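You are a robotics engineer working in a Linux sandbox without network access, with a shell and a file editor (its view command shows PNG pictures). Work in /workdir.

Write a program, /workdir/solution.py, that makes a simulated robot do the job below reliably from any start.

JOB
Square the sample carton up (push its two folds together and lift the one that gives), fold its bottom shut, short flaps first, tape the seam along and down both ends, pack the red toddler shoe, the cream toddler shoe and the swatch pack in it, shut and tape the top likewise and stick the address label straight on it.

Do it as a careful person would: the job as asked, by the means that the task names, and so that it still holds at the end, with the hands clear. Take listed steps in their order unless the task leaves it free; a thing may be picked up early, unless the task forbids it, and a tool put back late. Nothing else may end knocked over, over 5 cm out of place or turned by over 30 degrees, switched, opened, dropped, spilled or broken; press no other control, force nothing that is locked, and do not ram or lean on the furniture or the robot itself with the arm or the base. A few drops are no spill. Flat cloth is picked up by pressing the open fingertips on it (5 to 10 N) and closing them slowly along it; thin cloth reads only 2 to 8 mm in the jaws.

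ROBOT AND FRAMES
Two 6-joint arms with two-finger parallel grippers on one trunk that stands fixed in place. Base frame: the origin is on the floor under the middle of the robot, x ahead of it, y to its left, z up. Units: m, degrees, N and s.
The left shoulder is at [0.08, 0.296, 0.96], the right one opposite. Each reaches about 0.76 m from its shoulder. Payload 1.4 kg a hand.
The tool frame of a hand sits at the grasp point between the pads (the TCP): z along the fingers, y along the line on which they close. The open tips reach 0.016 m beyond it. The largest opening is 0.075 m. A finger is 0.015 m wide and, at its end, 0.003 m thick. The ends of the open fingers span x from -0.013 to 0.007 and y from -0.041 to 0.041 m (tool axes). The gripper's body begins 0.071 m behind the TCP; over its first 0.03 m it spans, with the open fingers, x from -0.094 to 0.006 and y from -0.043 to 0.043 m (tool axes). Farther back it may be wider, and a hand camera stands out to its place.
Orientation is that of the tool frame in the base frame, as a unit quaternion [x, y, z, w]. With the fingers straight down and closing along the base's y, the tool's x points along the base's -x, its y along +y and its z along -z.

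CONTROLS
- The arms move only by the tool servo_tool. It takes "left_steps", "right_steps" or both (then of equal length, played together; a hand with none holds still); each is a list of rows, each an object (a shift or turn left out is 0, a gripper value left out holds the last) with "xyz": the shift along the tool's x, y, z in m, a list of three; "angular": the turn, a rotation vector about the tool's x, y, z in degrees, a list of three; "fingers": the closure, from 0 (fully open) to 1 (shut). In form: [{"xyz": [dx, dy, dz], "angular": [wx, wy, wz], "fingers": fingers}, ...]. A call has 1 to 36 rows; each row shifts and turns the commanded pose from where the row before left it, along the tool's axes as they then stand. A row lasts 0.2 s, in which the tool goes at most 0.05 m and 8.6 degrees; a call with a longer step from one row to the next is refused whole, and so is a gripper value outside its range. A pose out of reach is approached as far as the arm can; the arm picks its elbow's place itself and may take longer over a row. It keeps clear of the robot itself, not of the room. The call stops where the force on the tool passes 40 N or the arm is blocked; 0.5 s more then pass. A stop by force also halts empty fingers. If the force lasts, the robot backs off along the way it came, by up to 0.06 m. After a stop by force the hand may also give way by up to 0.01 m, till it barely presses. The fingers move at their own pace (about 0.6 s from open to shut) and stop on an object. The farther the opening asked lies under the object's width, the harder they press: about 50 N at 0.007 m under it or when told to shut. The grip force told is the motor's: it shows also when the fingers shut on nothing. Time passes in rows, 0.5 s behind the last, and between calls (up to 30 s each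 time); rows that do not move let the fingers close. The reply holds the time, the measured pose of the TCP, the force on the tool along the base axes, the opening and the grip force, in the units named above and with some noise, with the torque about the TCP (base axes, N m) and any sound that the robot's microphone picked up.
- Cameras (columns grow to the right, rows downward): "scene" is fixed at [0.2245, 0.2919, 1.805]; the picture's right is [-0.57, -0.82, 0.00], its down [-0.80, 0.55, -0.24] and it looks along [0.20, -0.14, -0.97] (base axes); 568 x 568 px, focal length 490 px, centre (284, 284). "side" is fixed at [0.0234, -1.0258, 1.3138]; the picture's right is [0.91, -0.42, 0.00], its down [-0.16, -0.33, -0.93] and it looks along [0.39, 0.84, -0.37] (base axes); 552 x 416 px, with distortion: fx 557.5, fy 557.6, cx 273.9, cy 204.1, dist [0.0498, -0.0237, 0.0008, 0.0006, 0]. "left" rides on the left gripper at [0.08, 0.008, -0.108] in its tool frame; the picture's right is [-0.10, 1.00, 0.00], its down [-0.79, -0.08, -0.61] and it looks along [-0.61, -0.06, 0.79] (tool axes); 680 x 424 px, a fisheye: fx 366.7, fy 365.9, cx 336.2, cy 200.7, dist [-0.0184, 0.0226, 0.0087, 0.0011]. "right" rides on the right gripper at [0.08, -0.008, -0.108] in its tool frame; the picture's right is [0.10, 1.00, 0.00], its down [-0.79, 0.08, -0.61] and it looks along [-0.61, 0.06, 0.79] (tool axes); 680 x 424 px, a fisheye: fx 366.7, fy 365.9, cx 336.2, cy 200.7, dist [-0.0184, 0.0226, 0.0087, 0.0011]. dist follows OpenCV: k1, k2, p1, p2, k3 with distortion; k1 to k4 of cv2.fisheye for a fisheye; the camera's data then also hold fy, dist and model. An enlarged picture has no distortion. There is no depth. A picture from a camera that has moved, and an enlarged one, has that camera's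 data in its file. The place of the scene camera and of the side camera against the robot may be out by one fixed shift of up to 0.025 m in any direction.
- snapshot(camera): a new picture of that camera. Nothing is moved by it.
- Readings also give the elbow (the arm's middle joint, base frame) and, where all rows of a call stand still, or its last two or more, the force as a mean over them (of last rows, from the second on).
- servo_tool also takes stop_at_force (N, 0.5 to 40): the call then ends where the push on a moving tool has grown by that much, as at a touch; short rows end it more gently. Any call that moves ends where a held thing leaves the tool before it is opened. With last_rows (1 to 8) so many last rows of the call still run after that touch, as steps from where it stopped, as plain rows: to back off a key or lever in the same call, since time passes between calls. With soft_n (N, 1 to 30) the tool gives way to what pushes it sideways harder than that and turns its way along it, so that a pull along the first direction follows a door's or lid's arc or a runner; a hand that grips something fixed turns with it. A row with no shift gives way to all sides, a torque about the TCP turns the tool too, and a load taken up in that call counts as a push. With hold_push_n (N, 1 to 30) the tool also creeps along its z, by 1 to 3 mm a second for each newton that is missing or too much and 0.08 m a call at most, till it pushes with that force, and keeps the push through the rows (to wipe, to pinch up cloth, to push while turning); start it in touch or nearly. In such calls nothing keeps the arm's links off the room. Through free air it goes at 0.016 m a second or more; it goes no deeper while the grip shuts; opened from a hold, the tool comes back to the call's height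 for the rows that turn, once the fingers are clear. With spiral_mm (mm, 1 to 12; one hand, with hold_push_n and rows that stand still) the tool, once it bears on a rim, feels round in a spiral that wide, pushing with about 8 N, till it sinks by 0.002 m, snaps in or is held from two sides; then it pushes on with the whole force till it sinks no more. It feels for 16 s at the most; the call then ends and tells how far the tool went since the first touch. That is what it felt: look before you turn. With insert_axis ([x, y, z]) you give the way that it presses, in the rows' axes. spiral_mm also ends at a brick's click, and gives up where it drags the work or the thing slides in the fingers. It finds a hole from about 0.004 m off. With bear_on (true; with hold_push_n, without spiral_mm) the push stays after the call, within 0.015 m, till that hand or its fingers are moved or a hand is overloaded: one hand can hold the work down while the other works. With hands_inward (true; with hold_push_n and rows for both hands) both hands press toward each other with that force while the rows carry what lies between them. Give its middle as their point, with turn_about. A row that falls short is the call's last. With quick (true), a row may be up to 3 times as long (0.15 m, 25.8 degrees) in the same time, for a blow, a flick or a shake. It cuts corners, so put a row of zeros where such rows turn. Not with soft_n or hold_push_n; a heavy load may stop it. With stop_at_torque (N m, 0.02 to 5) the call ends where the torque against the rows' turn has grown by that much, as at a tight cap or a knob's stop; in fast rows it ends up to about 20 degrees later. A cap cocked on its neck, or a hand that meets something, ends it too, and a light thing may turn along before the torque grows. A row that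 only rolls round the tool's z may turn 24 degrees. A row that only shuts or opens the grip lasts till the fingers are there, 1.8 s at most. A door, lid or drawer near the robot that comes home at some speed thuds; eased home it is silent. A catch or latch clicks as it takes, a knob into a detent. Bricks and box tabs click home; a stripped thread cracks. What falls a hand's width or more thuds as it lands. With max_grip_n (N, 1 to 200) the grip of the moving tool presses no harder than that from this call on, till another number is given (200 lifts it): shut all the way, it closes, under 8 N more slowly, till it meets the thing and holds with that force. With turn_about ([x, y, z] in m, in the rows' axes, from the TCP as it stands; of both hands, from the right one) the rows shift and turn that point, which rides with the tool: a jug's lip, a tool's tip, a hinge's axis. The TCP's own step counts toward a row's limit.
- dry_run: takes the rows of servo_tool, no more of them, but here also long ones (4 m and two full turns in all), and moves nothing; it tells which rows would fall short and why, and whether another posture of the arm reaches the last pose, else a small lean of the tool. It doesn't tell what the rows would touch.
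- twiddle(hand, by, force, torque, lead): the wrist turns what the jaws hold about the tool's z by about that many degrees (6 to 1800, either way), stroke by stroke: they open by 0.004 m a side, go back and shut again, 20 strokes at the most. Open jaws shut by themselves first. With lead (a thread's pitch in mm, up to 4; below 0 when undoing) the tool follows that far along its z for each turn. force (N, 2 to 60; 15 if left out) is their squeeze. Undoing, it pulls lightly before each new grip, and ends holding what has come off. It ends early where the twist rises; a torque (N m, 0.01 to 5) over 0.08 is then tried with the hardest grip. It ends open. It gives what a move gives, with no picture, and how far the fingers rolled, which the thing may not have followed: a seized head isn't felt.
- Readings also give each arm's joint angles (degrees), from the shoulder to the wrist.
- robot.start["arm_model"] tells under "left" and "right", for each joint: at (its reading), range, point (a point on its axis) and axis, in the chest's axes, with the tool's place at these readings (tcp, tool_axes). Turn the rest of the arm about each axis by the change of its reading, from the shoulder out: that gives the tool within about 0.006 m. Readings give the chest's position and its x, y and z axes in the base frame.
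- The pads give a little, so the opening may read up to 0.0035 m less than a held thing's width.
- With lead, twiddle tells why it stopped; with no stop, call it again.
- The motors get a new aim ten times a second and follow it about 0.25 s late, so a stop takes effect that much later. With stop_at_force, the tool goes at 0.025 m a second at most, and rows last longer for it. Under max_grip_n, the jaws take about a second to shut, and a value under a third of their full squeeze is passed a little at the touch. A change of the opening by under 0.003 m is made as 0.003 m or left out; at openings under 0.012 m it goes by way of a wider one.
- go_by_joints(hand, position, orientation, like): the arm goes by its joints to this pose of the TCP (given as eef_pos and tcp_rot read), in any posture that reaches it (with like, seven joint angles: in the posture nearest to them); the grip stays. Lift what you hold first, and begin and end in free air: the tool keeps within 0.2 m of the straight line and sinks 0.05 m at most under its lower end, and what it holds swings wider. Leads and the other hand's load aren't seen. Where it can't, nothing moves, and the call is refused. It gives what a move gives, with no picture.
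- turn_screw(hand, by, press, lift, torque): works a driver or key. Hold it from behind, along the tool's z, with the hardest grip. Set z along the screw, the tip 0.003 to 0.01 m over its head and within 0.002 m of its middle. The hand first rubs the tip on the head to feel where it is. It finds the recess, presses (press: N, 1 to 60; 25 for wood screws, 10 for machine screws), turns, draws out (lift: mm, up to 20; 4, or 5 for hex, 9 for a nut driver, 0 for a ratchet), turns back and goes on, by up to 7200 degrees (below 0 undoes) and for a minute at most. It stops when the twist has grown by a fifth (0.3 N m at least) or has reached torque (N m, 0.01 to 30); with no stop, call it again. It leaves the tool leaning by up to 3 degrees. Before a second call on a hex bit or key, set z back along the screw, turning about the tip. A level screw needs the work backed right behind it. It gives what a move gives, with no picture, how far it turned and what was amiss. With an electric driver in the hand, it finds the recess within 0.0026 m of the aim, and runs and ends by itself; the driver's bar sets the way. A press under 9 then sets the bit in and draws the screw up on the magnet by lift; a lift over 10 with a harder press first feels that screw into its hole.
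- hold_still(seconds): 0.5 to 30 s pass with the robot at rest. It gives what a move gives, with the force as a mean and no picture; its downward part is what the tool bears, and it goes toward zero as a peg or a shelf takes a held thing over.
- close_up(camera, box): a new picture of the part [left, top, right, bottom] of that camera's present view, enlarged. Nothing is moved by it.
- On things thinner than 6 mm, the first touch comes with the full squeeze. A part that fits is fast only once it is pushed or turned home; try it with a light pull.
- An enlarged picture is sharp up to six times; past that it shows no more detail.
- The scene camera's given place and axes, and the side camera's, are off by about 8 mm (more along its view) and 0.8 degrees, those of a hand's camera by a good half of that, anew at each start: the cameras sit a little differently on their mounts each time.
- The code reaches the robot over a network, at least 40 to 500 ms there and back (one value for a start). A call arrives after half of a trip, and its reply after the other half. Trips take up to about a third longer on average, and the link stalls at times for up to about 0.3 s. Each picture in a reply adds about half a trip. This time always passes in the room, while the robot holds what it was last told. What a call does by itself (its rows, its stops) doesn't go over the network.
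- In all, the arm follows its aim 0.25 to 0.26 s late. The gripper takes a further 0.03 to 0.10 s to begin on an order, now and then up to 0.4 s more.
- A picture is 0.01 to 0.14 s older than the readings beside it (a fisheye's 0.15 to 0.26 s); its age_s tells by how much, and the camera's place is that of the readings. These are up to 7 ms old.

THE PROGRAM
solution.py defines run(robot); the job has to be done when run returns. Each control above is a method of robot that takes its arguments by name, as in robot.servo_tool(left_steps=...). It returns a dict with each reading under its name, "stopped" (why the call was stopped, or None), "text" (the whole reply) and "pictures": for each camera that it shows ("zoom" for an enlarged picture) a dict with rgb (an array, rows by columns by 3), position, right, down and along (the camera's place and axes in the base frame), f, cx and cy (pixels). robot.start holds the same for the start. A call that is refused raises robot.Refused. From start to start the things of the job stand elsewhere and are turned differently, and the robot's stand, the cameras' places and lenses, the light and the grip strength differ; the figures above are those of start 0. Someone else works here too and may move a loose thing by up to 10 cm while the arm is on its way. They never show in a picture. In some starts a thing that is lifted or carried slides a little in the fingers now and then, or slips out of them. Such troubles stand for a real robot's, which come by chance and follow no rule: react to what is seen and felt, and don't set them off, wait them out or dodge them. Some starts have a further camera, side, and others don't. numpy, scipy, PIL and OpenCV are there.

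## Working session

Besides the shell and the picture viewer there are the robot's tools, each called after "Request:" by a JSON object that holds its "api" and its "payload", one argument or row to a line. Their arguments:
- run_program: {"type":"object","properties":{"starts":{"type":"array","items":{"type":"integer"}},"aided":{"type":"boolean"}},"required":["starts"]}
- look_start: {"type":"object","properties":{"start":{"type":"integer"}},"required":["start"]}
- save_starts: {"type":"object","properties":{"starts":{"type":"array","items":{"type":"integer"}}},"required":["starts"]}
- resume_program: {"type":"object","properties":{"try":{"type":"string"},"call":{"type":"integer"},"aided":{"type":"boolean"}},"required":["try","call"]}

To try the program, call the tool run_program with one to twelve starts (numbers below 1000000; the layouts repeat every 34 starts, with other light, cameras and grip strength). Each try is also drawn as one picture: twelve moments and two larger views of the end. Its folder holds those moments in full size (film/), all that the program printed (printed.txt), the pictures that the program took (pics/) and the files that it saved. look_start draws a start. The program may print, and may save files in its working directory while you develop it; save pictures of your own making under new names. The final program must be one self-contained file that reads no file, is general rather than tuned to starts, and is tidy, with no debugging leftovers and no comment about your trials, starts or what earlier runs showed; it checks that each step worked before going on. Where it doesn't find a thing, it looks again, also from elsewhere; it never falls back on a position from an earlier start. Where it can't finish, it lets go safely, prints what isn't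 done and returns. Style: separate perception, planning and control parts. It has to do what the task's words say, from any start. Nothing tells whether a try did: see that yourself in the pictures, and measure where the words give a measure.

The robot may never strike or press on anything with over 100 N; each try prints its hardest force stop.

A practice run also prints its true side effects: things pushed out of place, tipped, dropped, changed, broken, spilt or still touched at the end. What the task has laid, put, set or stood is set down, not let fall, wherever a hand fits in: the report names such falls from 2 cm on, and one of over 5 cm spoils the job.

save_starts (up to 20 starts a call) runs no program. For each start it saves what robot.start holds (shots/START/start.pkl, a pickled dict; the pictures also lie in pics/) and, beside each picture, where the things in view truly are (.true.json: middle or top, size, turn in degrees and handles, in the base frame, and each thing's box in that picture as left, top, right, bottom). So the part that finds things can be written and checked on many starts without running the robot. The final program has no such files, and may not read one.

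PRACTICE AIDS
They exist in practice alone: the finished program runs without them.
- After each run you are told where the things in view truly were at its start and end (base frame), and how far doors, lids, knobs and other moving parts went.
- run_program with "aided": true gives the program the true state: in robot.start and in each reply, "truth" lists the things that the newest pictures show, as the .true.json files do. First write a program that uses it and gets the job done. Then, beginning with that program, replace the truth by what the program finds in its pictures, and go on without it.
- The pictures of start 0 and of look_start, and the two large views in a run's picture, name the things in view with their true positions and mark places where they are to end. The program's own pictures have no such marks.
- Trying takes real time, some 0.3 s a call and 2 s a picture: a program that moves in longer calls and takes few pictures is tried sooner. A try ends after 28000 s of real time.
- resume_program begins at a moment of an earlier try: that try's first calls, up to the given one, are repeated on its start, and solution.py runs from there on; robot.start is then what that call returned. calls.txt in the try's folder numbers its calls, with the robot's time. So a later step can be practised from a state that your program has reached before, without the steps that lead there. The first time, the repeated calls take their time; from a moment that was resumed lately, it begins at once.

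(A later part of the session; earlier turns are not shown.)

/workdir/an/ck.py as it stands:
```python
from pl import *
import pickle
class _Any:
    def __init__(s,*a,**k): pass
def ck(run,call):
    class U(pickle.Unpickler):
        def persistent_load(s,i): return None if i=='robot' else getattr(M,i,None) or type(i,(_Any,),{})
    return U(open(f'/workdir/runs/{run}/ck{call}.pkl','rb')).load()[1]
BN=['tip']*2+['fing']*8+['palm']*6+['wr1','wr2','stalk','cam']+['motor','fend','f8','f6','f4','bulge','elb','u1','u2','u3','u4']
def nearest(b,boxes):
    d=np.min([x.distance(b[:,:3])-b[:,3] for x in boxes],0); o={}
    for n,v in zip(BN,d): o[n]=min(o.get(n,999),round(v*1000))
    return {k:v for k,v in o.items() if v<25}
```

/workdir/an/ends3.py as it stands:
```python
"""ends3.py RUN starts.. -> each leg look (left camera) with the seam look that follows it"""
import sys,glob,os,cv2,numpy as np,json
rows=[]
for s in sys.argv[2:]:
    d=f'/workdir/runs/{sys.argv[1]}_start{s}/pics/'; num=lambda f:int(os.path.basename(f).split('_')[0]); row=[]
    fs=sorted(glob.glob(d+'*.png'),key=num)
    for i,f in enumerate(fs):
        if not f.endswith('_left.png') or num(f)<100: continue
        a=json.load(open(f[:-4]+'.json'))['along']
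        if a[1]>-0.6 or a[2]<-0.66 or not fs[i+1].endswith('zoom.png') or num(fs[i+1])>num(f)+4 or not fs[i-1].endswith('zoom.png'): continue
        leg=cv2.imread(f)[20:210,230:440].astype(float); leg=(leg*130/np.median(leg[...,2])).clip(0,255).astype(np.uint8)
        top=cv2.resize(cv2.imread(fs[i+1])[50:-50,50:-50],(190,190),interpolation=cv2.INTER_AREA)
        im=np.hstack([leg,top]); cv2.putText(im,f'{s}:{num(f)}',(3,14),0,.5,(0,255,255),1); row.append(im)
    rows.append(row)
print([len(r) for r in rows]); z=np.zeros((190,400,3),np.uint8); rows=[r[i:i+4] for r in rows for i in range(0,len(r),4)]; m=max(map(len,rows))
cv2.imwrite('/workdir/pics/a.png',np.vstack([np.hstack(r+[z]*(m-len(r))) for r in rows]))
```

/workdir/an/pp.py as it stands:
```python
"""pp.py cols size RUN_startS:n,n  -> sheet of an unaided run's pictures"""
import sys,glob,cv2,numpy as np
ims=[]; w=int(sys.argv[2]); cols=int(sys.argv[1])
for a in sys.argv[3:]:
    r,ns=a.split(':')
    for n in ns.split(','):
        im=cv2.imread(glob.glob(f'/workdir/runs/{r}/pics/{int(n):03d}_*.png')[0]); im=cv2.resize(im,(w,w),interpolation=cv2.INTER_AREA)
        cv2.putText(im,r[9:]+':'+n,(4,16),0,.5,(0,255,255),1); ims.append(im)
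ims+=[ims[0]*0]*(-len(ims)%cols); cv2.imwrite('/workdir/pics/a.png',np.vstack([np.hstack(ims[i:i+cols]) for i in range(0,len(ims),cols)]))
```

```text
truly, at the end (base frame, m): sample carton middle [0.342, -0.098, 0.792], turned 56.0 degrees; toddler shoe middle [0.405, -0.092, 0.768], turned 53.0 degrees; sample carton inside top [0.414, -0.146, 0.748], turned 56.0 degrees; toddler shoe middle [0.462, -0.121, 0.769], turned 56.0 degrees; swatch pack middle [0.375, -0.213, 0.76], turned 57.0 degrees; address label middle [0.377, -0.132, 0.845], turned -34.0 degrees; label feeder middle [0.376, -0.448, 0.777], turned -98.0 degrees; sample carton left wall middle [0.348, -0.246, 0.792], turned to 88.6 degrees (shut 90.0, open 0.0); sample carton left top flap middle [0.371, -0.21, 0.839], turned to 89.9 degrees (shut 90.0, open 0.0); cream jar middle [0.284, -0.837, 0.763], turned -92.0 degrees
truly, parts that move: sample carton left bottom flap turns from 90 (shut) to 0 (open) degrees: 0 at the start, 0 to 150.9 on the way, 89.7 at the end; sample carton front bottom flap turns from 90 (shut) to 0 (open) degrees: 0 at the start, 0 to 90.9 on the way, 90 at the end; sample carton right wall turns from 90 (shut) to 0 (open) degrees: 2 at the start, 2 to 135 on the way, 88.6 at the end; sample carton right bottom flap turns from 90 (shut) to 0 (open) degrees: -0 at the start, -0 to 164.1 on the way, 89.7 at the end; sample carton left wall turns from 90 (shut) to 0 (open) degrees: 2 at the start, 2 to 135 on the way, 88.6 at the end; sample carton back wall turns from 90 (shut) to 0 (open) degrees: 178 at the start, 45 to 178 on the way, 91.4 at the end; sample carton back bottom flap turns from 90 (shut) to 0 (open) degrees: 0 at the start, -5.9 to 90.8 on the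 way, 90 at the end; sample carton right top flap turns from 90 (shut) to 0 (open) degrees: -0 at the start, -0 to 110.2 on the way, 89.9 at the end
The carton is packed, taped and labelled.

start 249: the program ran to its end; ended at 1552 s after 560 calls; force stops 0; side effects: none; picture: runs/120_start249/film.png
truly, at the start (base frame, m): toddler shoe middle [0.376, 0.325, 0.762], turned -4.0 degrees; sample carton inside top [0.426, -0.022, 0.828], turned -99.0 degrees; toddler shoe middle [0.399, 0.449, 0.763], turned 105.0 degrees; swatch pack middle [0.597, 0.436, 0.752], turned 135.0 degrees; address label middle [0.497, -0.405, 0.815], turned -115.0 degrees; red tape gun middle [0.468, 0.16, 0.769], turned 14.0 degrees; sample carton left bottom flap middle [0.387, 0.02, 0.749], turned to 0.0 degrees (shut 90.0, open 0.0); label feeder middle [0.521, -0.416, 0.777], turned -115.0 degrees; sample carton right bottom flap middle [0.35, -0.217, 0.745], turned to -0.0 degrees (shut 90.0, open 0.0); sample carton front bottom flap middle [0.378, -0.014, 0.742], turned to 0.0 degrees (shut 90.0, open 0.0); sample carton left wall middle [0.476, 0.006, 0.749], turned to 2.0 degrees (shut 90.0, open 0.0); sample carton back bottom flap middle [0.352, -0.182, 0.752], turned to 0.0 degrees (shut 90.0, open 0.0); sample carton right wall middle [0.439, -0.231, 0.745], turned to 2.0 degrees (shut 90.0, open 0.0); sample carton back wall middle [0.444, -0.196, 0.752], turned to 178.0 degrees (shut 90.0, open 0.0); sample carton right top flap middle [0.528, -0.245, 0.745], turned to -0.0 degrees (shut 90.0, open 0.0); sample carton left top flap middle [0.565, -0.007, 0.749], turned to 0.0 degrees (shut 90.0, open 0.0)
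truly, at the end (base frame, m): sample carton middle [0.382, -0.087, 0.792], turned 63.0 degrees; toddler shoe middle [0.446, -0.071, 0.768], turned 62.0 degrees; sample carton inside top [0.459, -0.127, 0.748], turned 63.0 degrees; toddler shoe middle [0.502, -0.112, 0.768], turned -117.0 degrees; swatch pack middle [0.43, -0.192, 0.76], turned 65.0 degrees; address label middle [0.421, -0.107, 0.845], turned -28.0 degrees; cream jar middle [0.301, -0.808, 0.763], turned -92.0 degrees; sample carton left wall middle [0.405, -0.232, 0.792], turned to 87.8 degrees (shut 90.0, open 0.0); label feeder middle [0.521, -0.416, 0.777], turned -115.0 degrees
truly, parts that move: sample carton left bottom flap turns from 90 (shut) to 0 (open) degrees: 0 at the start, 0 to 154.8 on the way, 89.7 at the end; sample carton right bottom flap turns from 90 (shut) to 0 (open) degrees: -0 at the start, -0 to 162 on the way, 89.7 at the end; sample carton front bottom flap turns from 90 (shut) to 0 (open) degrees: 0 at the start, 0 to 90.4 on the way, 90 at the end; sample carton left wall turns from 90 (shut) to 0 (open) degrees: 2 at the start, 2 to 135 on the way, 87.8 at the end; sample carton back bottom flap turns from 90 (shut) to 0 (open) degrees: 0 at the start, -3.8 to 90.6 on the way, 90 at the end; sample carton right wall turns from 90 (shut) to 0 (open) degrees: 2 at the start, 2 to 135 on the way, 87.8 at the end; sample carton back wall turns from 90 (shut) to 0 (open) degrees: 178 at the start, 45 to 178 on the way, 92.2 at the end; sample carton right top flap turns from 90 (shut) to 0 (open) degrees: -0 at the start, -1.8 to 111.9 on the way, 89.9 at the end
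The carton is packed, taped and labelled.

start 250: the program ran to its end; ended at 1510 s after 572 calls; force stops 0; side effects: none; picture: runs/120_start250/film.png
truly, at the start (base frame, m): sample carton middle [0.399, -0.018, 0.742], turned -79.0 degrees; toddler shoe middle [0.435, 0.33, 0.762], turned 5.0 degrees; sample carton inside top [0.356, -0.027, 0.828], turned -79.0 degrees; toddler shoe middle [0.308, 0.409, 0.763], turned 174.0 degrees; swatch pack middle [0.657, 0.311, 0.752], turned 22.0 degrees; address label middle [0.512, -0.409, 0.815], turned -92.0 degrees; sample carton left bottom flap middle [0.304, -0.001, 0.749], turned to 0.0 degrees (shut 90.0, open 0.0); sample carton front bottom flap middle [0.307, -0.036, 0.742], turned to 0.0 degrees (shut 90.0, open 0.0); red tape gun middle [0.428, 0.179, 0.769], turned 13.0 degrees; sample carton left wall middle [0.393, 0.016, 0.749], turned to 2.0 degrees (shut 90.0, open 0.0); sample carton back bottom flap middle [0.34, -0.203, 0.752], turned to 0.0 degrees (shut 90.0, open 0.0); sample carton back wall middle [0.432, -0.185, 0.752], turned to 178.0 degrees (shut 90.0, open 0.0); sample carton right bottom flap middle [0.35, -0.237, 0.745], turned to -0.0 degrees (shut 90.0, open 0.0); sample carton left top flap middle [0.481, 0.033, 0.749], turned to 0.0 degrees (shut 90.0, open 0.0); sample carton front top flap middle [0.492, -0.001, 0.742], turned to 0.0 degrees (shut 90.0, open 0.0); sample carton right wall middle [0.439, -0.22, 0.745], turned to 2.0 degrees (shut 90.0, open 0.0)
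truly, at the end (base frame, m): sample carton middle [0.352, -0.065, 0.792], turned 60.0 degrees; toddler shoe middle [0.42, -0.051, 0.768], turned 61.0 degrees; sample carton inside top [0.427, -0.107, 0.748], turned 60.0 degrees; toddler shoe middle [0.471, -0.094, 0.768], turned -121.0 degrees; swatch pack middle [0.394, -0.173, 0.76], turned -118.0 degrees; address label middle [0.388, -0.096, 0.845], turned -30.0 degrees; cream jar middle [0.333, -0.801, 0.763], turned -87.0 degrees; sample carton left wall middle [0.368, -0.213, 0.792], turned to 89.4 degrees (shut 90.0, open 0.0); sample carton left top flap middle [0.389, -0.175, 0.839], turned to 89.9 degrees (shut 90.0, open 0.0)
truly, parts that move: sample carton left bottom flap turns from 90 (shut) to 0 (open) degrees: 0 at the start, 0 to 154.3 on the way, 89.7 at the end; sample carton front bottom flap turns from 90 (shut) to 0 (open) degrees: 0 at the start, 0 to 90.6 on the way, 90 at the end; sample carton left wall turns from 90 (shut) to 0 (open) degrees: 2 at the start, 2 to 135 on the way, 89.4 at the end; sample carton back bottom flap turns from 90 (shut) to 0 (open) degrees: 0 at the start, -4.7 to 90.6 on the way, 90 at the end; sample carton back wall turns from 90 (shut) to 0 (open) degrees: 178 at the start, 45 to 178 on the way, 90.6 at the end; sample carton right bottom flap turns from 90 (shut) to 0 (open) degrees: -0 at the start, -0 to 156.2 on the way, 89.7 at the end; sample carton left top flap turns from 90 (shut) to 0 (open) degrees: 0 at the start, -0.7 to 115.4 on the way, 89.9 at the end; sample carton front top flap turns from 90 (shut) to 0 (open) degrees: 0 at the start, -0.4 to 90.3 on the way, 90 at the end
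Trying again: the fingers missed the red shoe.
The carton is packed, taped and labelled.

start 251: the program ran to its end; ended at 1730 s after 609 calls; force stops 0; side effects: none; picture: runs/120_start251/film.png
truly, at the start (base frame, m): toddler shoe middle [0.313, 0.385, 0.762], turned 2.0 degrees; sample carton inside top [0.308, 0.059, 0.828], turned -89.0 degrees; toddler shoe middle [0.294, 0.517, 0.763], turned -63.0 degrees; swatch pack middle [0.494, 0.479, 0.752], turned 136.0 degrees; address label middle [0.526, -0.34, 0.815], turned -114.0 degrees; sample carton front bottom flap middle [0.259, 0.058, 0.742], turned to 0.0 degrees (shut 90.0, open 0.0); sample carton left bottom flap middle [0.263, 0.093, 0.749], turned to 0.0 degrees (shut 90.0, open 0.0); sample carton left wall middle [0.353, 0.094, 0.749], turned to 2.0 degrees (shut 90.0, open 0.0); red tape gun middle [0.422, 0.231, 0.769], turned 12.0 degrees; sample carton back bottom flap middle [0.262, -0.112, 0.752], turned to 0.0 degrees (shut 90.0, open 0.0); sample carton back wall middle [0.356, -0.111, 0.752], turned to 178.0 degrees (shut 90.0, open 0.0); sample carton right bottom flap middle [0.266, -0.147, 0.745], turned to -0.0 degrees (shut 90.0, open 0.0); sample carton left top flap middle [0.442, 0.096, 0.749], turned to 0.0 degrees (shut 90.0, open 0.0); sample carton front top flap middle [0.447, 0.061, 0.742], turned to 0.0 degrees (shut 90.0, open 0.0); sample carton right wall middle [0.356, -0.146, 0.745], turned to 2.0 degrees (shut 90.0, open 0.0); sample carton back top flap middle [0.449, -0.109, 0.752], turned to 0.0 degrees (shut 90.0, open 0.0)
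truly, at the end (base frame, m): sample carton middle [0.325, -0.057, 0.792], turned 58.0 degrees; toddler shoe middle [0.39, -0.051, 0.768], turned 59.0 degrees; sample carton inside top [0.398, -0.103, 0.748], turned 58.0 degrees; toddler shoe middle [0.446, -0.084, 0.768], turned -121.0 degrees; swatch pack middle [0.362, -0.163, 0.76], turned 59.0 degrees; address label middle [0.368, -0.069, 0.845], turned -34.0 degrees; cream jar middle [0.304, -0.747, 0.763], turned -88.0 degrees; sample carton left wall middle [0.335, -0.204, 0.792], turned to 87.7 degrees (shut 90.0, open 0.0); buffing brush middle [0.382, -0.779, 0.761], turned -84.0 degrees; cream jar middle [0.306, -0.827, 0.763], turned -88.0 degrees; sample carton left top flap middle [0.356, -0.166, 0.839], turned to 89.9 degrees (shut 90.0, open 0.0)
truly, parts that move: sample carton front bottom flap turns from 90 (shut) to 0 (open) degrees: 0 at the start, -0.8 to 90.5 on the way, 90 at the end; sample carton left bottom flap turns from 90 (shut) to 0 (open) degrees: 0 at the start, 0 to 164.4 on the way, 89.7 at the end; sample carton left wall turns from 90 (shut) to 0 (open) degrees: 2 at the start, 2 to 135 on the way, 87.7 at the end; sample carton back bottom flap turns from 90 (shut) to 0 (open) degrees: 0 at the start, -7.3 to 90.4 on the way, 90 at the end; sample carton back wall turns from 90 (shut) to 0 (open) degrees: 178 at the start, 45 to 178 on the way, 92.3 at the end; sample carton right bottom flap turns from 90 (shut) to 0 (open) degrees: -0 at the start, -0 to 155.4 on the way, 89.7 at the end; sample carton left top flap turns from 90 (shut) to 0 (open) degrees: 0 at the start, -0.7 to 115.1 on the way, 89.9 at the end; sample carton front top flap turns from 90 (shut) to 0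 (open) degrees: 0 at the start, 0 to 90.3 on the way, 90 at the end
Trying again: a hand does not get to its place.
The carton is packed, taped and labelled.

start 254: the program ran to its end; ended at 1635 s after 566 calls; force stops 0; side effects: none; picture: runs/120_start254/film.png
truly, at the start (base frame, m): sample carton middle [0.426, -0.048, 0.742], turned -88.0 degrees; toddler shoe middle [0.346, 0.286, 0.762], turned 3.0 degrees; sample carton inside top [0.381, -0.049, 0.828], turned -88.0 degrees; toddler shoe middle [0.28, 0.42, 0.763], turned 75.0 degrees; swatch pack middle [0.546, 0.348, 0.752], turned -28.0 degrees; address label middle [0.436, -0.432, 0.815], turned -95.0 degrees; red tape gun middle [0.432, 0.157, 0.769], turned 11.0 degrees; sample carton front bottom flap middle [0.332, -0.05, 0.742], turned to 0.0 degrees (shut 90.0, open 0.0); sample carton left bottom flap middle [0.335, -0.015, 0.749], turned to 0.0 degrees (shut 90.0, open 0.0); sample carton back bottom flap middle [0.337, -0.22, 0.752], turned to 0.0 degrees (shut 90.0, open 0.0); sample carton left wall middle [0.425, -0.012, 0.749], turned to 2.0 degrees (shut 90.0, open 0.0); sample carton back wall middle [0.43, -0.217, 0.752], turned to 178.0 degrees (shut 90.0, open 0.0); sample carton right bottom flap middle [0.342, -0.255, 0.745], turned to -0.0 degrees (shut 90.0, open 0.0); sample carton right wall middle [0.431, -0.253, 0.745], turned to 2.0 degrees (shut 90.0, open 0.0); sample carton left top flap middle [0.515, -0.01, 0.749], turned to 0.0 degrees (shut 90.0, open 0.0); sample carton front top flap middle [0.519, -0.045, 0.742], turned to 0.0 degrees (shut 90.0, open 0.0)
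truly, at the end (base frame, m): sample carton middle [0.313, -0.126, 0.792], turned 55.0 degrees; toddler shoe middle [0.376, -0.121, 0.768], turned 54.0 degrees; sample carton inside top [0.384, -0.175, 0.748], turned 55.0 degrees; toddler shoe middle [0.429, -0.153, 0.779], turned 54.0 degrees; swatch pack middle [0.347, -0.228, 0.76], turned -124.0 degrees; address label middle [0.365, -0.139, 0.845], turned -34.0 degrees; sample carton left wall middle [0.316, -0.273, 0.792], turned to 87.8 degrees (shut 90.0, open 0.0); sample carton left top flap middle [0.34, -0.236, 0.839], turned to 89.9 degrees (shut 90.0, open 0.0); label feeder middle [0.462, -0.435, 0.777], turned -95.0 degrees; cream jar middle [0.304, -0.805, 0.763], turned -89.0 degrees; sample carton left bottom flap middle [0.34, -0.236, 0.745], turned to 89.7 degrees (shut 90.0, open 0.0)
truly, parts that move: sample carton front bottom flap turns from 90 (shut) to 0 (open) degrees: 0 at the start, 0 to 90.9 on the way, 90 at the end; sample carton left bottom flap turns from 90 (shut) to 0 (open) degrees: 0 at the start, 0 to 151.6 on the way, 89.7 at the end; sample carton back bottom flap turns from 90 (shut) to 0 (open) degrees: 0 at the start, -4.8 to 90.9 on the way, 90 at the end; sample carton left wall turns from 90 (shut) to 0 (open) degrees: 2 at the start, 2 to 135 on the way, 87.8 at the end; sample carton back wall turns from 90 (shut) to 0 (open) degrees: 178 at the start, 45 to 178 on the way, 92.2 at the end; sample carton right bottom flap turns from 90 (shut) to 0 (open) degrees: -0 at the start, -0 to 164.7 on the way, 89.7 at the end; sample carton right wall turns from 90 (shut) to 0 (open) degrees: 2 at the start, 2 to 135 on the way, 87.8 at the end; sample carton left top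 flap turns from 90 (shut) to 0 (open) degrees: 0 at the start, -0.6 to 114.7 on the way, 89.9 at the end
The carton is packed, taped and labelled.

start 255: the program ran to its end; ended at 1553 s after 564 calls; force stops 0; side effects: none; picture: runs/120_start255/film.png
truly, at the start (base frame, m): sample carton middle [0.408, -0.026, 0.742], turned -86.0 degrees; toddler shoe middle [0.495, 0.313, 0.762], turned -1.0 degrees; sample carton inside top [0.363, -0.029, 0.828], turned -86.0 degrees; toddler shoe middle [0.446, 0.435, 0.763], turned 82.0 degrees; swatch pack middle [0.62, 0.401, 0.752], turned 119.0 degrees; address label middle [0.393, -0.402, 0.815], turned -88.0 degrees; label feeder middle [0.419, -0.401, 0.777], turned -88.0 degrees; sample carton right bottom flap middle [0.334, -0.237, 0.745], turned to -0.0 degrees (shut 90.0, open 0.0); sample carton back bottom flap middle [0.327, -0.203, 0.752], turned to 0.0 degrees (shut 90.0, open 0.0); sample carton right wall middle [0.424, -0.231, 0.745], turned to 2.0 degrees (shut 90.0, open 0.0); sample carton back wall middle [0.421, -0.195, 0.752], turned to 178.0 degrees (shut 90.0, open 0.0); sample carton back top flap middle [0.514, -0.188, 0.752], turned to 0.0 degrees (shut 90.0, open 0.0); cream jar middle [0.338, -0.776, 0.763], turned -92.0 degrees; sample carton front bottom flap middle [0.314, -0.033, 0.742], turned to 0.0 degrees (shut 90.0, open 0.0)
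truly, at the end (base frame, m): sample carton middle [0.373, -0.039, 0.792], turned 65.0 degrees; toddler shoe middle [0.438, -0.026, 0.768], turned 64.0 degrees; sample carton inside top [0.451, -0.076, 0.748], turned 65.0 degrees; toddler shoe middle [0.502, -0.05, 0.768], turned -118.0 degrees; swatch pack middle [0.411, -0.148, 0.76], turned 65.0 degrees; address label middle [0.417, -0.058, 0.845], turned -25.0 degrees; label feeder middle [0.419, -0.401, 0.777], turned -88.0 degrees; cream jar middle [0.338, -0.776, 0.763], turned -92.0 degrees
truly, parts that move: sample carton right bottom flap turns from 90 (shut) to 0 (open) degrees: -0 at the start, -0 to 161.3 on the way, 89.7 at the end; sample carton back bottom flap turns from 90 (shut) to 0 (open) degrees: 0 at the start, -5.4 to 90.6 on the way, 90 at the end; sample carton right wall turns from 90 (shut) to 0 (open) degrees: 2 at the start, 2 to 93.8 on the way, 90.6 at the end; sample carton back wall turns from 90 (shut) to 0 (open) degrees: 178 at the start, 45 to 178 on the way, 89.4 at the end; sample carton back top flap turns from 90 (shut) to 0 (open) degrees: 0 at the start, -1.5 to 90.3 on the way, 90.2 at the end; sample carton front bottom flap turns from 90 (shut) to 0 (open) degrees: 0 at the start, 0 to 90.7 on the way, 90 at the end; sample carton left bottom flap turns from 90 (shut) to 0 (open) degrees: 0 at the start, 0 to 157.9 on the way, 89.7 at the end; sample carton left wall turns from 90 (shut) to 0 (open) degrees: 2 at the start, 2 to 135 on the way, 90.6 at the end
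The carton is packed, taped and labelled.

start 256: the program ran to its end; ended at 1696 s after 582 calls; force stops 0; side effects: none; picture: runs/120_start256/film.png
truly, at the start (base frame, m): sample carton middle [0.472, -0.052, 0.742], turned -94.0 degrees; toddler shoe middle [0.422, 0.257, 0.762], turned -2.0 degrees; sample carton inside top [0.428, -0.049, 0.828], turned -94.0 degrees; toddler shoe middle [0.508, 0.386, 0.763], turned 136.0 degrees; swatch pack middle [0.637, 0.3, 0.752], turned -94.0 degrees; address label middle [0.413, -0.439, 0.815], turned -94.0 degrees; sample carton back bottom flap middle [0.368, -0.216, 0.752], turned to 0.0 degrees (shut 90.0, open 0.0); sample carton front bottom flap middle [0.379, -0.046, 0.742], turned to 0.0 degrees (shut 90.0, open 0.0); red tape gun middle [0.498, 0.135, 0.769], turned 6.0 degrees; sample carton left bottom flap middle [0.385, -0.011, 0.749], turned to 0.0 degrees (shut 90.0, open 0.0); sample carton right bottom flap middle [0.37, -0.251, 0.745], turned to -0.0 degrees (shut 90.0, open 0.0); sample carton back wall middle [0.462, -0.222, 0.752], turned to 178.0 degrees (shut 90.0, open 0.0); sample carton left wall middle [0.475, -0.017, 0.749], turned to 2.0 degrees (shut 90.0, open 0.0); sample carton back top flap middle [0.555, -0.228, 0.752], turned to 0.0 degrees (shut 90.0, open 0.0); sample carton front top flap middle [0.566, -0.058, 0.742], turned to 0.0 degrees (shut 90.0, open 0.0); sample carton left top flap middle [0.564, -0.023, 0.749], turned to 0.0 degrees (shut 90.0, open 0.0)
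truly, at the end (base frame, m): sample carton middle [0.358, -0.099, 0.792], turned 61.0 degrees; toddler shoe middle [0.427, -0.091, 0.768], turned 59.0 degrees; sample carton inside top [0.434, -0.14, 0.748], turned 61.0 degrees; toddler shoe middle [0.482, -0.126, 0.768], turned -120.0 degrees; swatch pack middle [0.392, -0.209, 0.76], turned 64.0 degrees; address label middle [0.4, -0.13, 0.845], turned -30.0 degrees; label feeder middle [0.439, -0.441, 0.777], turned -94.0 degrees; sample carton left wall middle [0.376, -0.248, 0.792], turned to 90.2 degrees (shut 90.0, open 0.0); cream jar middle [0.291, -0.827, 0.763], turned -94.0 degrees; sample carton left top flap middle [0.397, -0.21, 0.839], turned to 89.9 degrees (shut 90.0, open 0.0)
truly, parts that move: sample carton back bottom flap turns from 90 (shut) to 0 (open) degrees: 0 at the start, -5.2 to 90.7 on the way, 90 at the end; sample carton front bottom flap turns from 90 (shut) to 0 (open) degrees: 0 at the start, 0 to 90.8 on the way, 90 at the end; sample carton left bottom flap turns from 90 (shut) to 0 (open) degrees: 0 at the start, 0 to 153.5 on the way, 89.7 at the end; sample carton right bottom flap turns from 90 (shut) to 0 (open) degrees: -0 at the start, -0 to 163.3 on the way, 89.7 at the end; sample carton back wall turns from 90 (shut) to 0 (open) degrees: 178 at the start, 45 to 178 on the way, 89.8 at the end; sample carton left wall turns from 90 (shut) to 0 (open) degrees: 2 at the start, 2 to 135 on the way, 90.2 at the end; sample carton back top flap turns from 90 (shut) to 0 (open) degrees: 0 at the start, -1.5 to 90.3 on the way, 90.2 at the end; sample carton front top flap turns from 90 (shut) to 0 (open) degrees: 0 at the start, 0 to 90.3 on the way, 89.9 at the end
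The carton is packed, taped and labelled.

start 259: the program ran to its end; ended at 1614 s after 626 calls; force stops 0; side effects: none; picture: runs/120_start259/film.png
truly, at the start (base frame, m): sample carton middle [0.44, 0.048, 0.742], turned -103.0 degrees; toddler shoe middle [0.367, 0.402, 0.762], turned 19.0 degrees; sample carton inside top [0.397, 0.058, 0.828], turned -103.0 degrees; toddler shoe middle [0.38, 0.571, 0.763], turned -112.0 degrees; swatch pack middle [0.517, 0.483, 0.752], turned 26.0 degrees; address label middle [0.536, -0.287, 0.815], turned -110.0 degrees; sample carton front bottom flap middle [0.349, 0.068, 0.742], turned to 0.0 degrees (shut 90.0, open 0.0); sample carton back bottom flap middle [0.311, -0.097, 0.752], turned to 0.0 degrees (shut 90.0, open 0.0); sample carton left bottom flap middle [0.36, 0.102, 0.749], turned to 0.0 degrees (shut 90.0, open 0.0); sample carton back wall middle [0.403, -0.118, 0.752], turned to 178.0 degrees (shut 90.0, open 0.0); sample carton left wall middle [0.448, 0.082, 0.749], turned to 2.0 degrees (shut 90.0, open 0.0); red tape gun middle [0.44, 0.264, 0.769], turned 19.0 degrees; sample carton front top flap middle [0.532, 0.027, 0.742], turned to 0.0 degrees (shut 90.0, open 0.0); sample carton back top flap middle [0.494, -0.139, 0.752], turned to 0.0 degrees (shut 90.0, open 0.0); sample carton left top flap middle [0.536, 0.062, 0.749], turned to 0.0 degrees (shut 90.0, open 0.0)
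truly, at the end (base frame, m): sample carton middle [0.405, -0.032, 0.792], turned 74.0 degrees; toddler shoe middle [0.468, -0.01, 0.768], turned 69.0 degrees; sample carton inside top [0.488, -0.056, 0.748], turned 74.0 degrees; toddler shoe middle [0.529, -0.021, 0.768], turned -110.0 degrees; swatch pack middle [0.47, -0.125, 0.76], turned -104.0 degrees; address label middle [0.448, -0.042, 0.845], turned -17.0 degrees; cream jar middle [0.381, -0.709, 0.763], turned -85.0 degrees; cream jar middle [0.388, -0.788, 0.763], turned -85.0 degrees; buffing brush middle [0.461, -0.737, 0.761], turned -81.0 degrees; red tape gun middle [0.443, 0.258, 0.769], turned 19.0 degrees
truly, parts that move: sample carton front bottom flap turns from 90 (shut) to 0 (open) degrees: 0 at the start, 0 to 90.7 on the way, 90 at the end; sample carton back bottom flap turns from 90 (shut) to 0 (open) degrees: 0 at the start, -6.1 to 90.6 on the way, 90 at the end; sample carton left bottom flap turns from 90 (shut) to 0 (open) degrees: 0 at the start, 0 to 163.2 on the way, 89.7 at the end; sample carton back wall turns from 90 (shut) to 0 (open) degrees: 178 at the start, 45 to 178 on the way, 91.6 at the end; sample carton left wall turns from 90 (shut) to 0 (open) degrees: 2 at the start, 2 to 135 on the way, 88.4 at the end; sample carton front top flap turns from 90 (shut) to 0 (open) degrees: 0 at the start, -2.3 to 90.3 on the way, 90 at the end; sample carton back top flap turns from 90 (shut) to 0 (open) degrees: 0 at the start, -1.4 to 90.3 on the way, 90.2 at the end; sample carton left top flap turns from 90 (shut) to 0 (open) degrees: 0 at the start, -2.9 to 115.5 on the way, 89.9 at the end
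Trying again: the tape does not cover the seam.
The carton is packed, taped and labelled.

start 261: the program ran to its end; ended at 1492 s after 566 calls; force stops 0; side effects: none; picture: runs/120_start261/film.png
truly, at the start (base frame, m): sample carton middle [0.458, -0.035, 0.742], turned -90.0 degrees; toddler shoe middle [0.386, 0.269, 0.762], turned 2.0 degrees; sample carton inside top [0.414, -0.035, 0.828], turned -90.0 degrees; toddler shoe middle [0.358, 0.425, 0.763], turned -87.0 degrees; swatch pack middle [0.521, 0.392, 0.752], turned -117.0 degrees; address label middle [0.426, -0.425, 0.815], turned -90.0 degrees; label feeder middle [0.452, -0.425, 0.777], turned -90.0 degrees; red tape gun middle [0.471, 0.154, 0.769], turned 10.0 degrees; sample carton right bottom flap middle [0.37, -0.241, 0.745], turned to -0.0 degrees (shut 90.0, open 0.0); sample carton back bottom flap middle [0.365, -0.206, 0.752], turned to 0.0 degrees (shut 90.0, open 0.0); sample carton left bottom flap middle [0.368, -0.001, 0.749], turned to 0.0 degrees (shut 90.0, open 0.0); sample carton right wall middle [0.459, -0.24, 0.745], turned to 2.0 degrees (shut 90.0, open 0.0); sample carton left wall middle [0.458, 0.0, 0.749], turned to 2.0 degrees (shut 90.0, open 0.0); sample carton back wall middle [0.459, -0.205, 0.752], turned to 178.0 degrees (shut 90.0, open 0.0); sample carton front bottom flap middle [0.364, -0.036, 0.742], turned to 0.0 degrees (shut 90.0, open 0.0); sample carton left top flap middle [0.548, 0.001, 0.749], turned to 0.0 degrees (shut 90.0, open 0.0)
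truly, at the end (base frame, m): sample carton middle [0.344, -0.117, 0.792], turned 61.0 degrees; toddler shoe middle [0.41, -0.102, 0.768], turned 60.0 degrees; sample carton inside top [0.42, -0.159, 0.748], turned 61.0 degrees; toddler shoe middle [0.471, -0.136, 0.768], turned -118.0 degrees; swatch pack middle [0.381, -0.23, 0.76], turned 62.0 degrees; address label middle [0.39, -0.124, 0.845], turned -30.0 degrees; label feeder middle [0.452, -0.425, 0.777], turned -90.0 degrees; sample carton left wall middle [0.361, -0.264, 0.792], turned to 88.7 degrees (shut 90.0, open 0.0); sample carton left top flap middle [0.381, -0.226, 0.839], turned to 89.9 degrees (shut 90.0, open 0.0); cream jar middle [0.331, -0.821, 0.763], turned -90.0 degrees
truly, parts that move: sample carton right bottom flap turns from 90 (shut) to 0 (open) degrees: -0 at the start, -0 to 164.8 on the way, 89.7 at the end; sample carton back bottom flap turns from 90 (shut) to 0 (open) degrees: 0 at the start, -5.4 to 90.9 on the way, 90 at the end; sample carton left bottom flap turns from 90 (shut) to 0 (open) degrees: 0 at the start, 0 to 150.8 on the way, 89.7 at the end; sample carton right wall turns from 90 (shut) to 0 (open) degrees: 2 at the start, 2 to 135 on the way, 88.7 at the end; sample carton left wall turns from 90 (shut) to 0 (open) degrees: 2 at the start, 2 to 135 on the way, 88.7 at the end; sample carton back wall turns from 90 (shut) to 0 (open) degrees: 178 at the start, 45 to 178 on the way, 91.3 at the end; sample carton front bottom flap turns from 90 (shut) to 0 (open) degrees: 0 at the start, 0 to 90.8 on the way, 90 at the end; sample carton left top flap turns from 90 (shut) to 0 (open) degrees: 0 at the start, 0 to 115.1 on the way, 89.9 at the end
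The carton is packed, taped and labelled.
```

```bash
cd /workdir; python3 an/ends3.py 120 243 244 245 247 249 250; cp pics/a.png pics/ends_a.png; python3 an/ends3.py 120 251 254 255 256 259 261; cp pics/a.png pics/ends_b.png; python3 an/pp.py 6 280 $(for s in 243 244 245 247 249 250 251 254 255 256 259 261; do echo 120_start$s:$(ls runs/120_start$s/pics | grep zoom.png | tail -1 | cut -d_ -f1); done); cp pics/a.png pics/ends_c.png
```

```text
[4, 4, 4, 4, 4, 4]
[4, 4, 4, 4, 5, 4]
```

View /workdir/pics/ends_a.png

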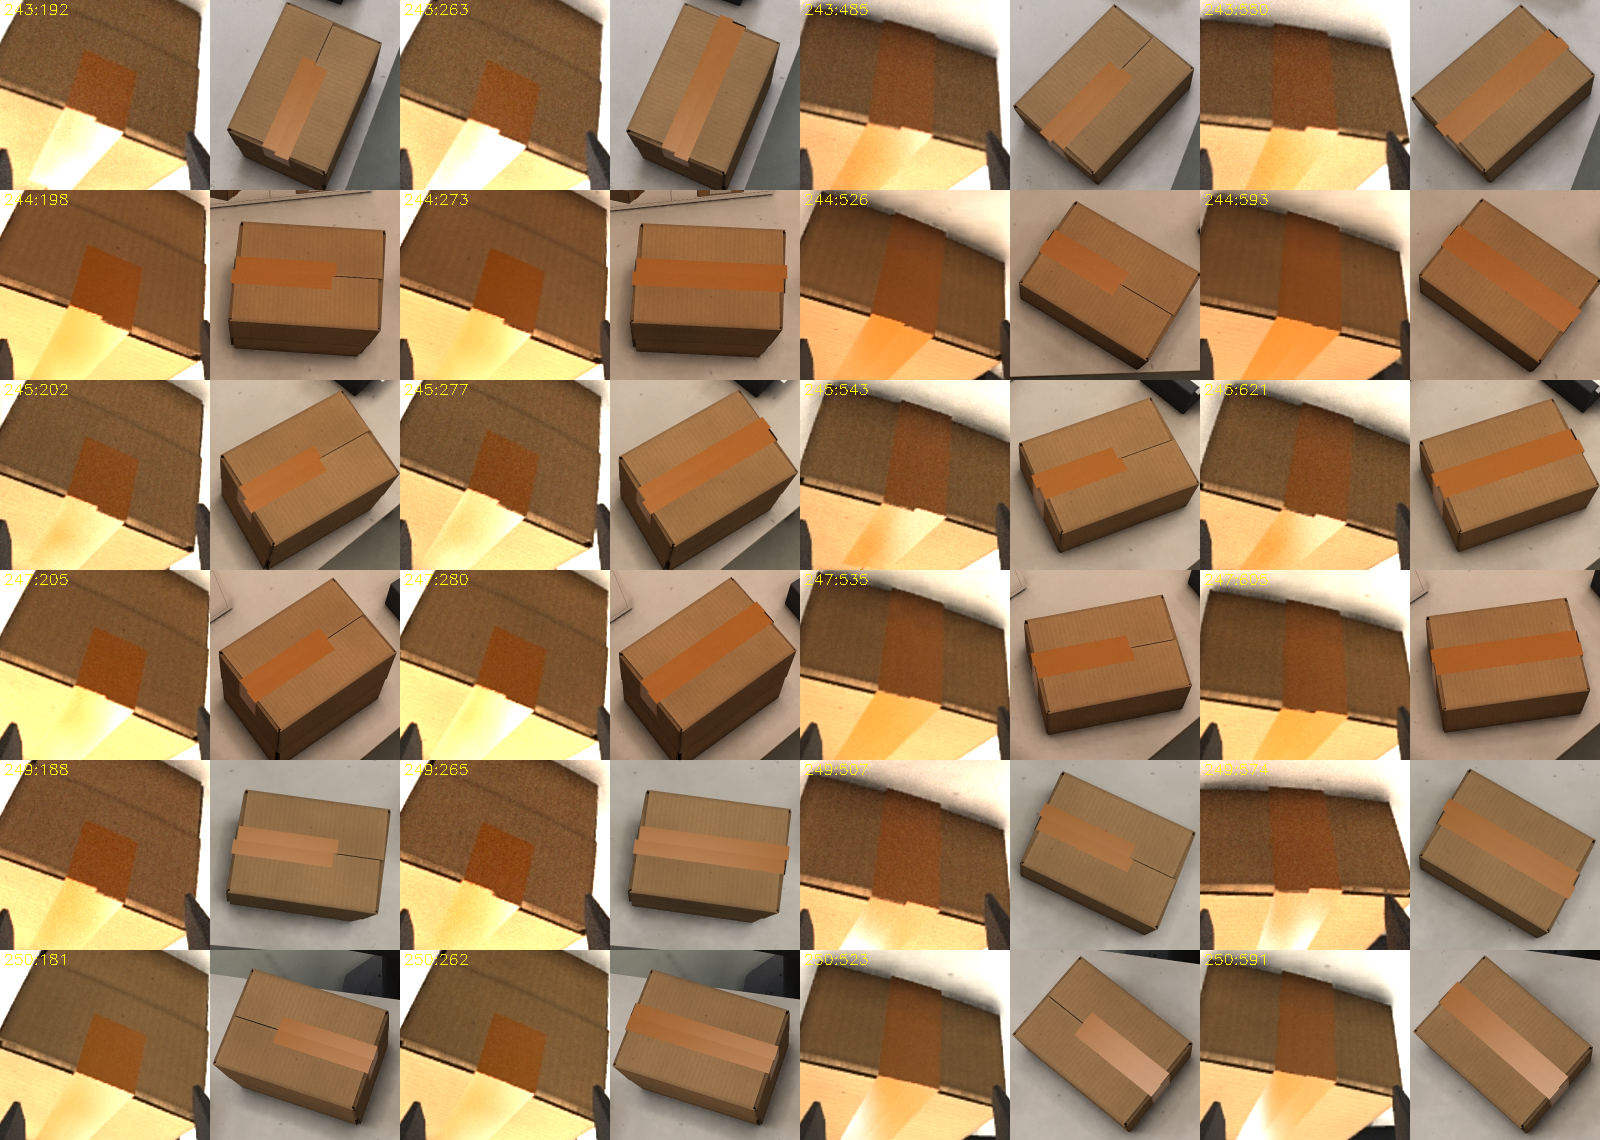

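View /workdir/pics/ends_b.png

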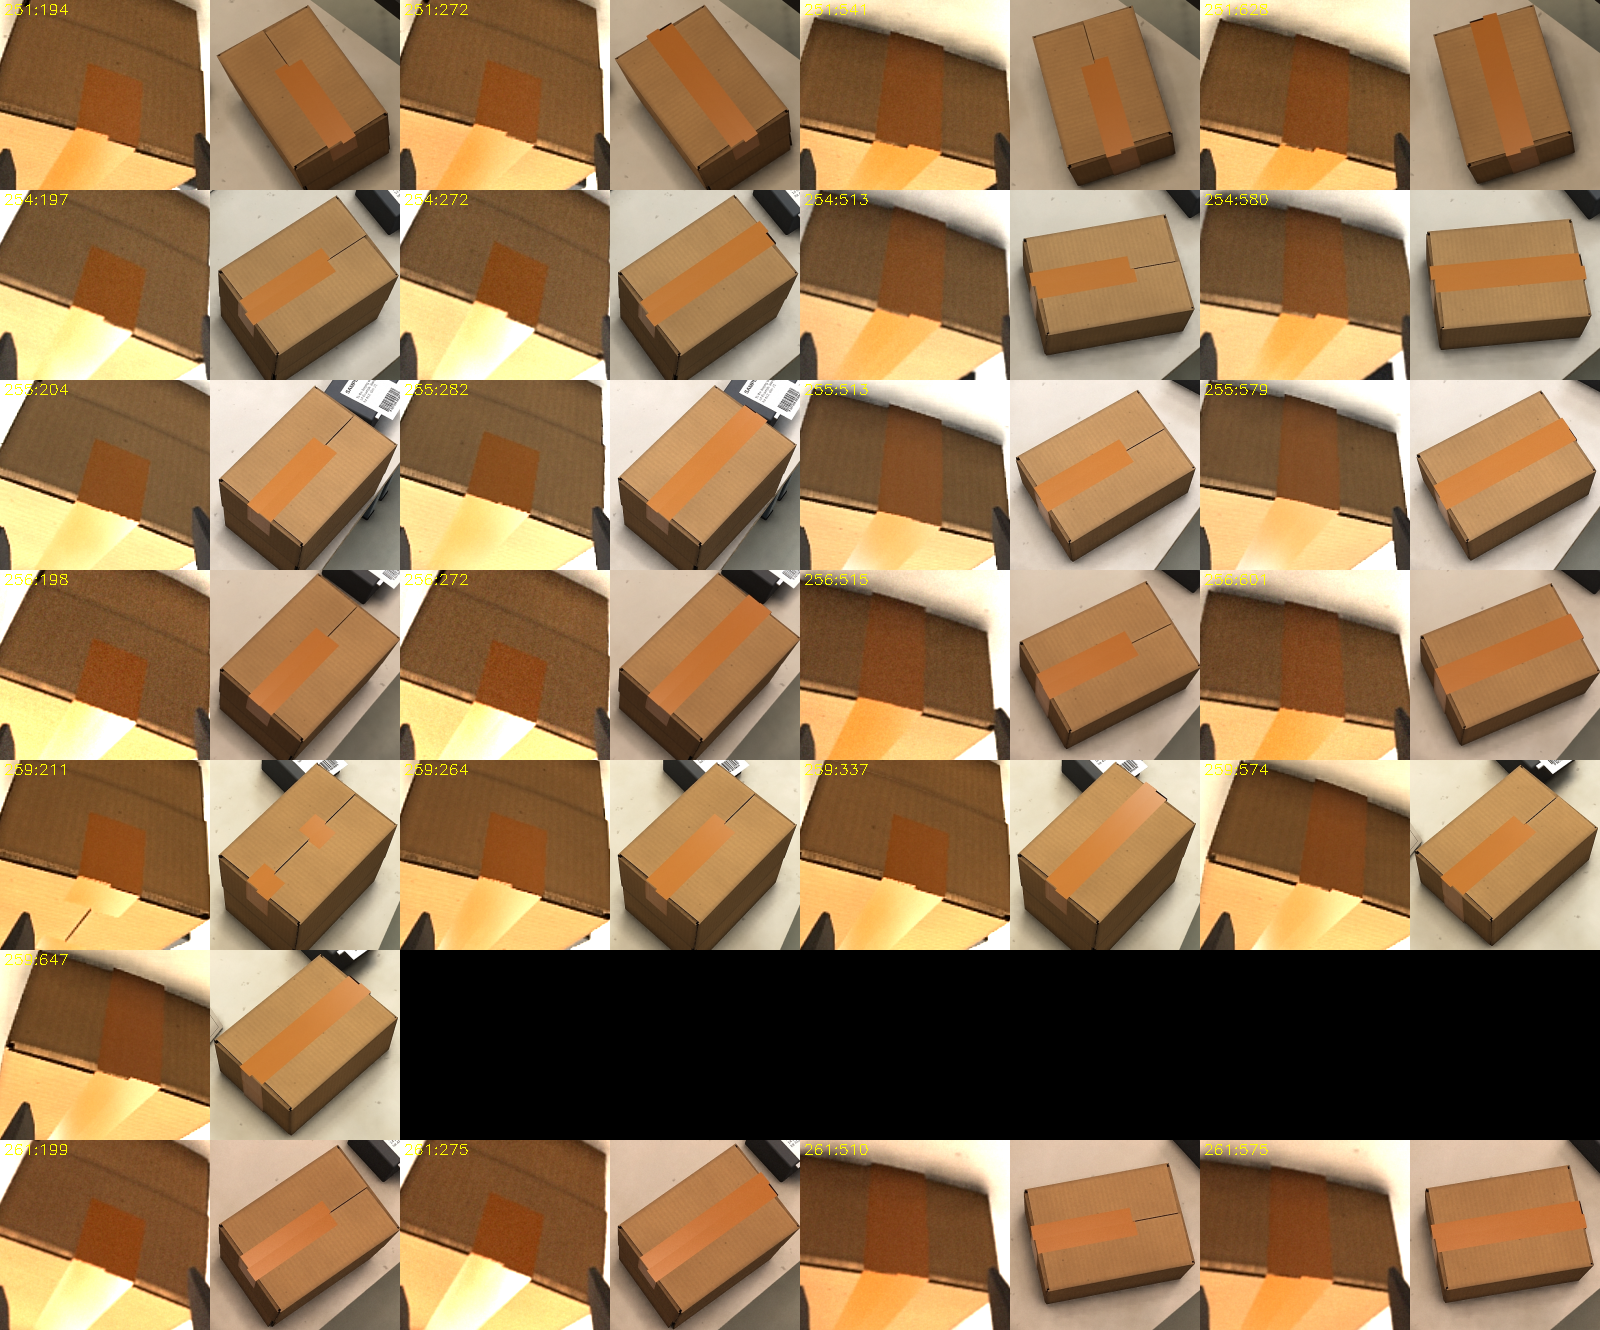

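View /workdir/pics/ends_c.png

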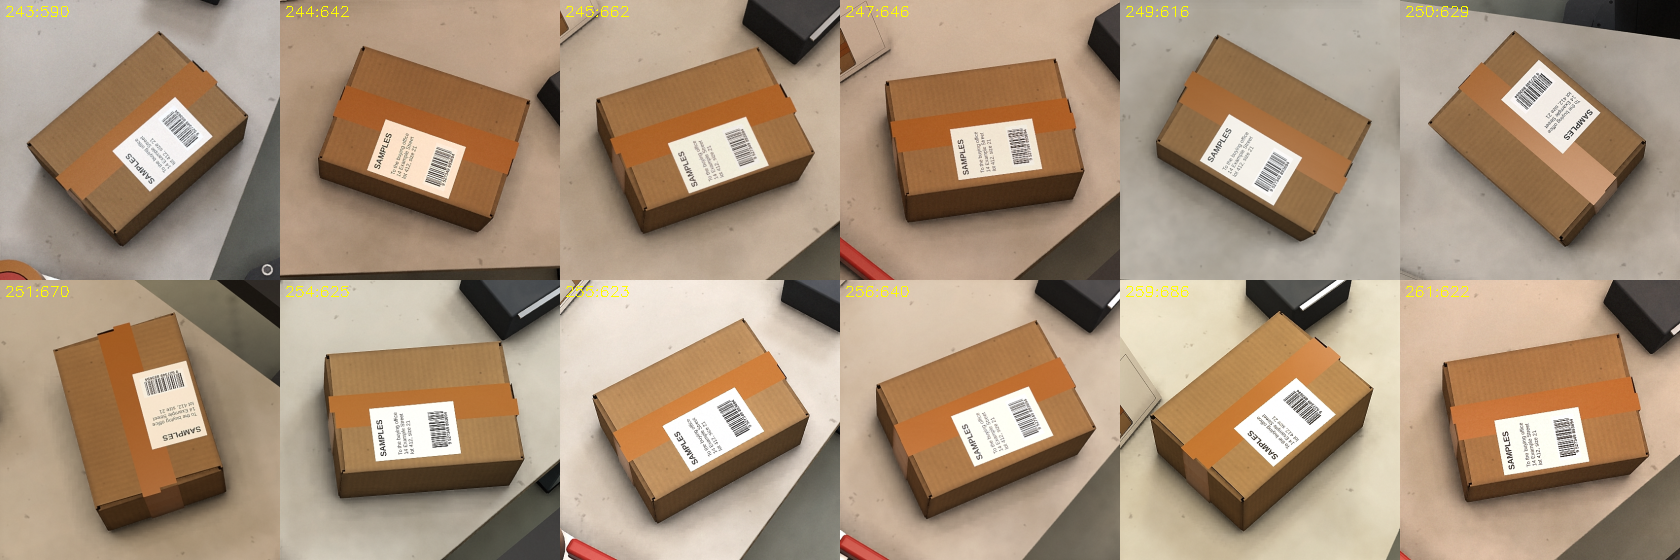

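```bash
cd /workdir; cmp solution.py runs/120_start261/solution.py && cat src/[a-e]_*.py | cmp - solution.py && echo identical; grep -n "open(\|pickle\|truth\|^import\|^from\|print(" solution.py; sed -n 1,16p solution.py; for s in 244 245 251; do echo $s $(ls runs/120_start$s/pics | grep png | sed 's/_zoom.png//; s/_left.png/L/' | tr '\n' ' ' | cut -c150-); done; cat an/slips.py | head -20
```

```text
identical
7:import copy
8:import itertools
9:import math
10:import re
11:from contextlib import suppress
12:from dataclasses import dataclass, field, replace
13:from functools import partial
15:import cv2
16:import numpy as np
17:from scipy.ndimage import map_coordinates
18:from scipy.optimize import least_squares
19:from scipy.spatial.transform import Rotation
2216:                print(f'Trying again: {trouble}.')
2791:            print(f'The tape gun is not back in its place: {trouble}.')
3053:            print(f'Stopped: {trouble}. Not done: {", ".join(name for name, _ in steps[done:])}.')
3055:    print('The carton is packed, taped and labelled.')
"""Erects, packs, tapes and labels the sample carton with two soft arms.

Parts: GEOMETRY (frames, arm and work models), PERCEPTION (what the pictures show),
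PLANNING (hand paths and their rating), CONTROL (driving the arms) and JOB (the steps and their checks).
Lengths are in m, angles in degrees, forces in N.
"""
import copy
import itertools
import math
import re
from contextlib import suppress
from dataclasses import dataclass, field, replace
from functools import partial

import cv2
import numpy as np
244 t.png 036 037_scene.png 038 039 062 089 103 112 114 126 127 141 143 144 147 156 172 195 198L 201 208 218 228 230 248 270 273L 275 283 293 295 314 317 325 334 343 345 354 363L 365L 376 378 380 390L 394L 404 406 417 418 427 428 429 438 453 455 456 457 468 470 471 473 481 498 522 526L 528 535 545 547 565 590 593L 595 598 607 619 621 632 638 640 642
245 t.png 034 035_scene.png 036 037 058 085 103 106 113 116 128 130 131 147 149 150 152 160 176 200 202L 205 214 224 234 236 252 275 277L 280 289 291 300 302 328 330 339 349 358 361 370 379L 383L 393 395 397 407L 409L 419 421 431 432 441 453 456 457 459 466 482 483 484 486 487 488 500 518 540 543L 545 554 564 573 575 596 617 621L 623 625 639 641 653 660 662
251 t.png 036 037_scene.png 038 039 041 063 088 107 117 119 129 131 132 148 149 151 167 191 194L 196 205 214 224 226 246 268 272L 274 283 293 295 303 324 326 334 343 353 355 362 374L 377L 388 390 392 400L 404L 415 417 424 435 436 445 457 459 461 462 464 466 468 482 485 487 488 490 497 513 536 541L 543 552 560 562 580 601 624 628L 631 633 645 647 658 666 668 670
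from ck import *
import glob,re
def one(run):
    L=load(run); c0=L[0][1]['call']; o=[]; tr={l.split()[0]:l.split()[2] for l in open(f'/workdir/runs/{run}/trace.txt') if re.match(r' *\d+ +\d+s ',l)}; w=0; n=0
    for i,(k,kw,r) in enumerate(L):
        if 'left_grip_width' not in r: continue
        if 'left hand): the held thing left' in (r.get('stopped') or '') and .017<w<.025:
            g=next((names(e[2].get('truth')).get('red tape gun') for e in L[i+1:i+9] if 'red tape gun' in names(e[2].get('truth'))),None)
            prev=next(tr[str(j+c0)] for j in range(i-1,0,-1) if str(j+c0) in tr)
            o.append('%s:%s:%d after %s row %s/%d %s'%(run[1:3],run[9:],i+c0,prev[-12:],re.search(r'row (\d+)',r['stopped'])[1],len(kw['left_steps']),g and '%s y%d t%d'%(g['centre'],g['yaw'],g['tilt'])))
        w=r['left_grip_width']
    return o
from multiprocessing import Pool
for o in Pool(2).map(one,[d.split('/')[-2] for d in sorted(glob.glob(f'/workdir/runs/{sys.argv[1]}_start*/see.pkl'))]):
    for l in o: print(l)
```

```bash
cd /workdir; python3 an/pp.py 6 270 120_start244:417,427,438,453,455,470 120_start245:431,453,456,457,466,482 120_start251:459,464,466,468,482,485 120_start245:486,488,500,518,540,545
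```

```text
(no output)
```

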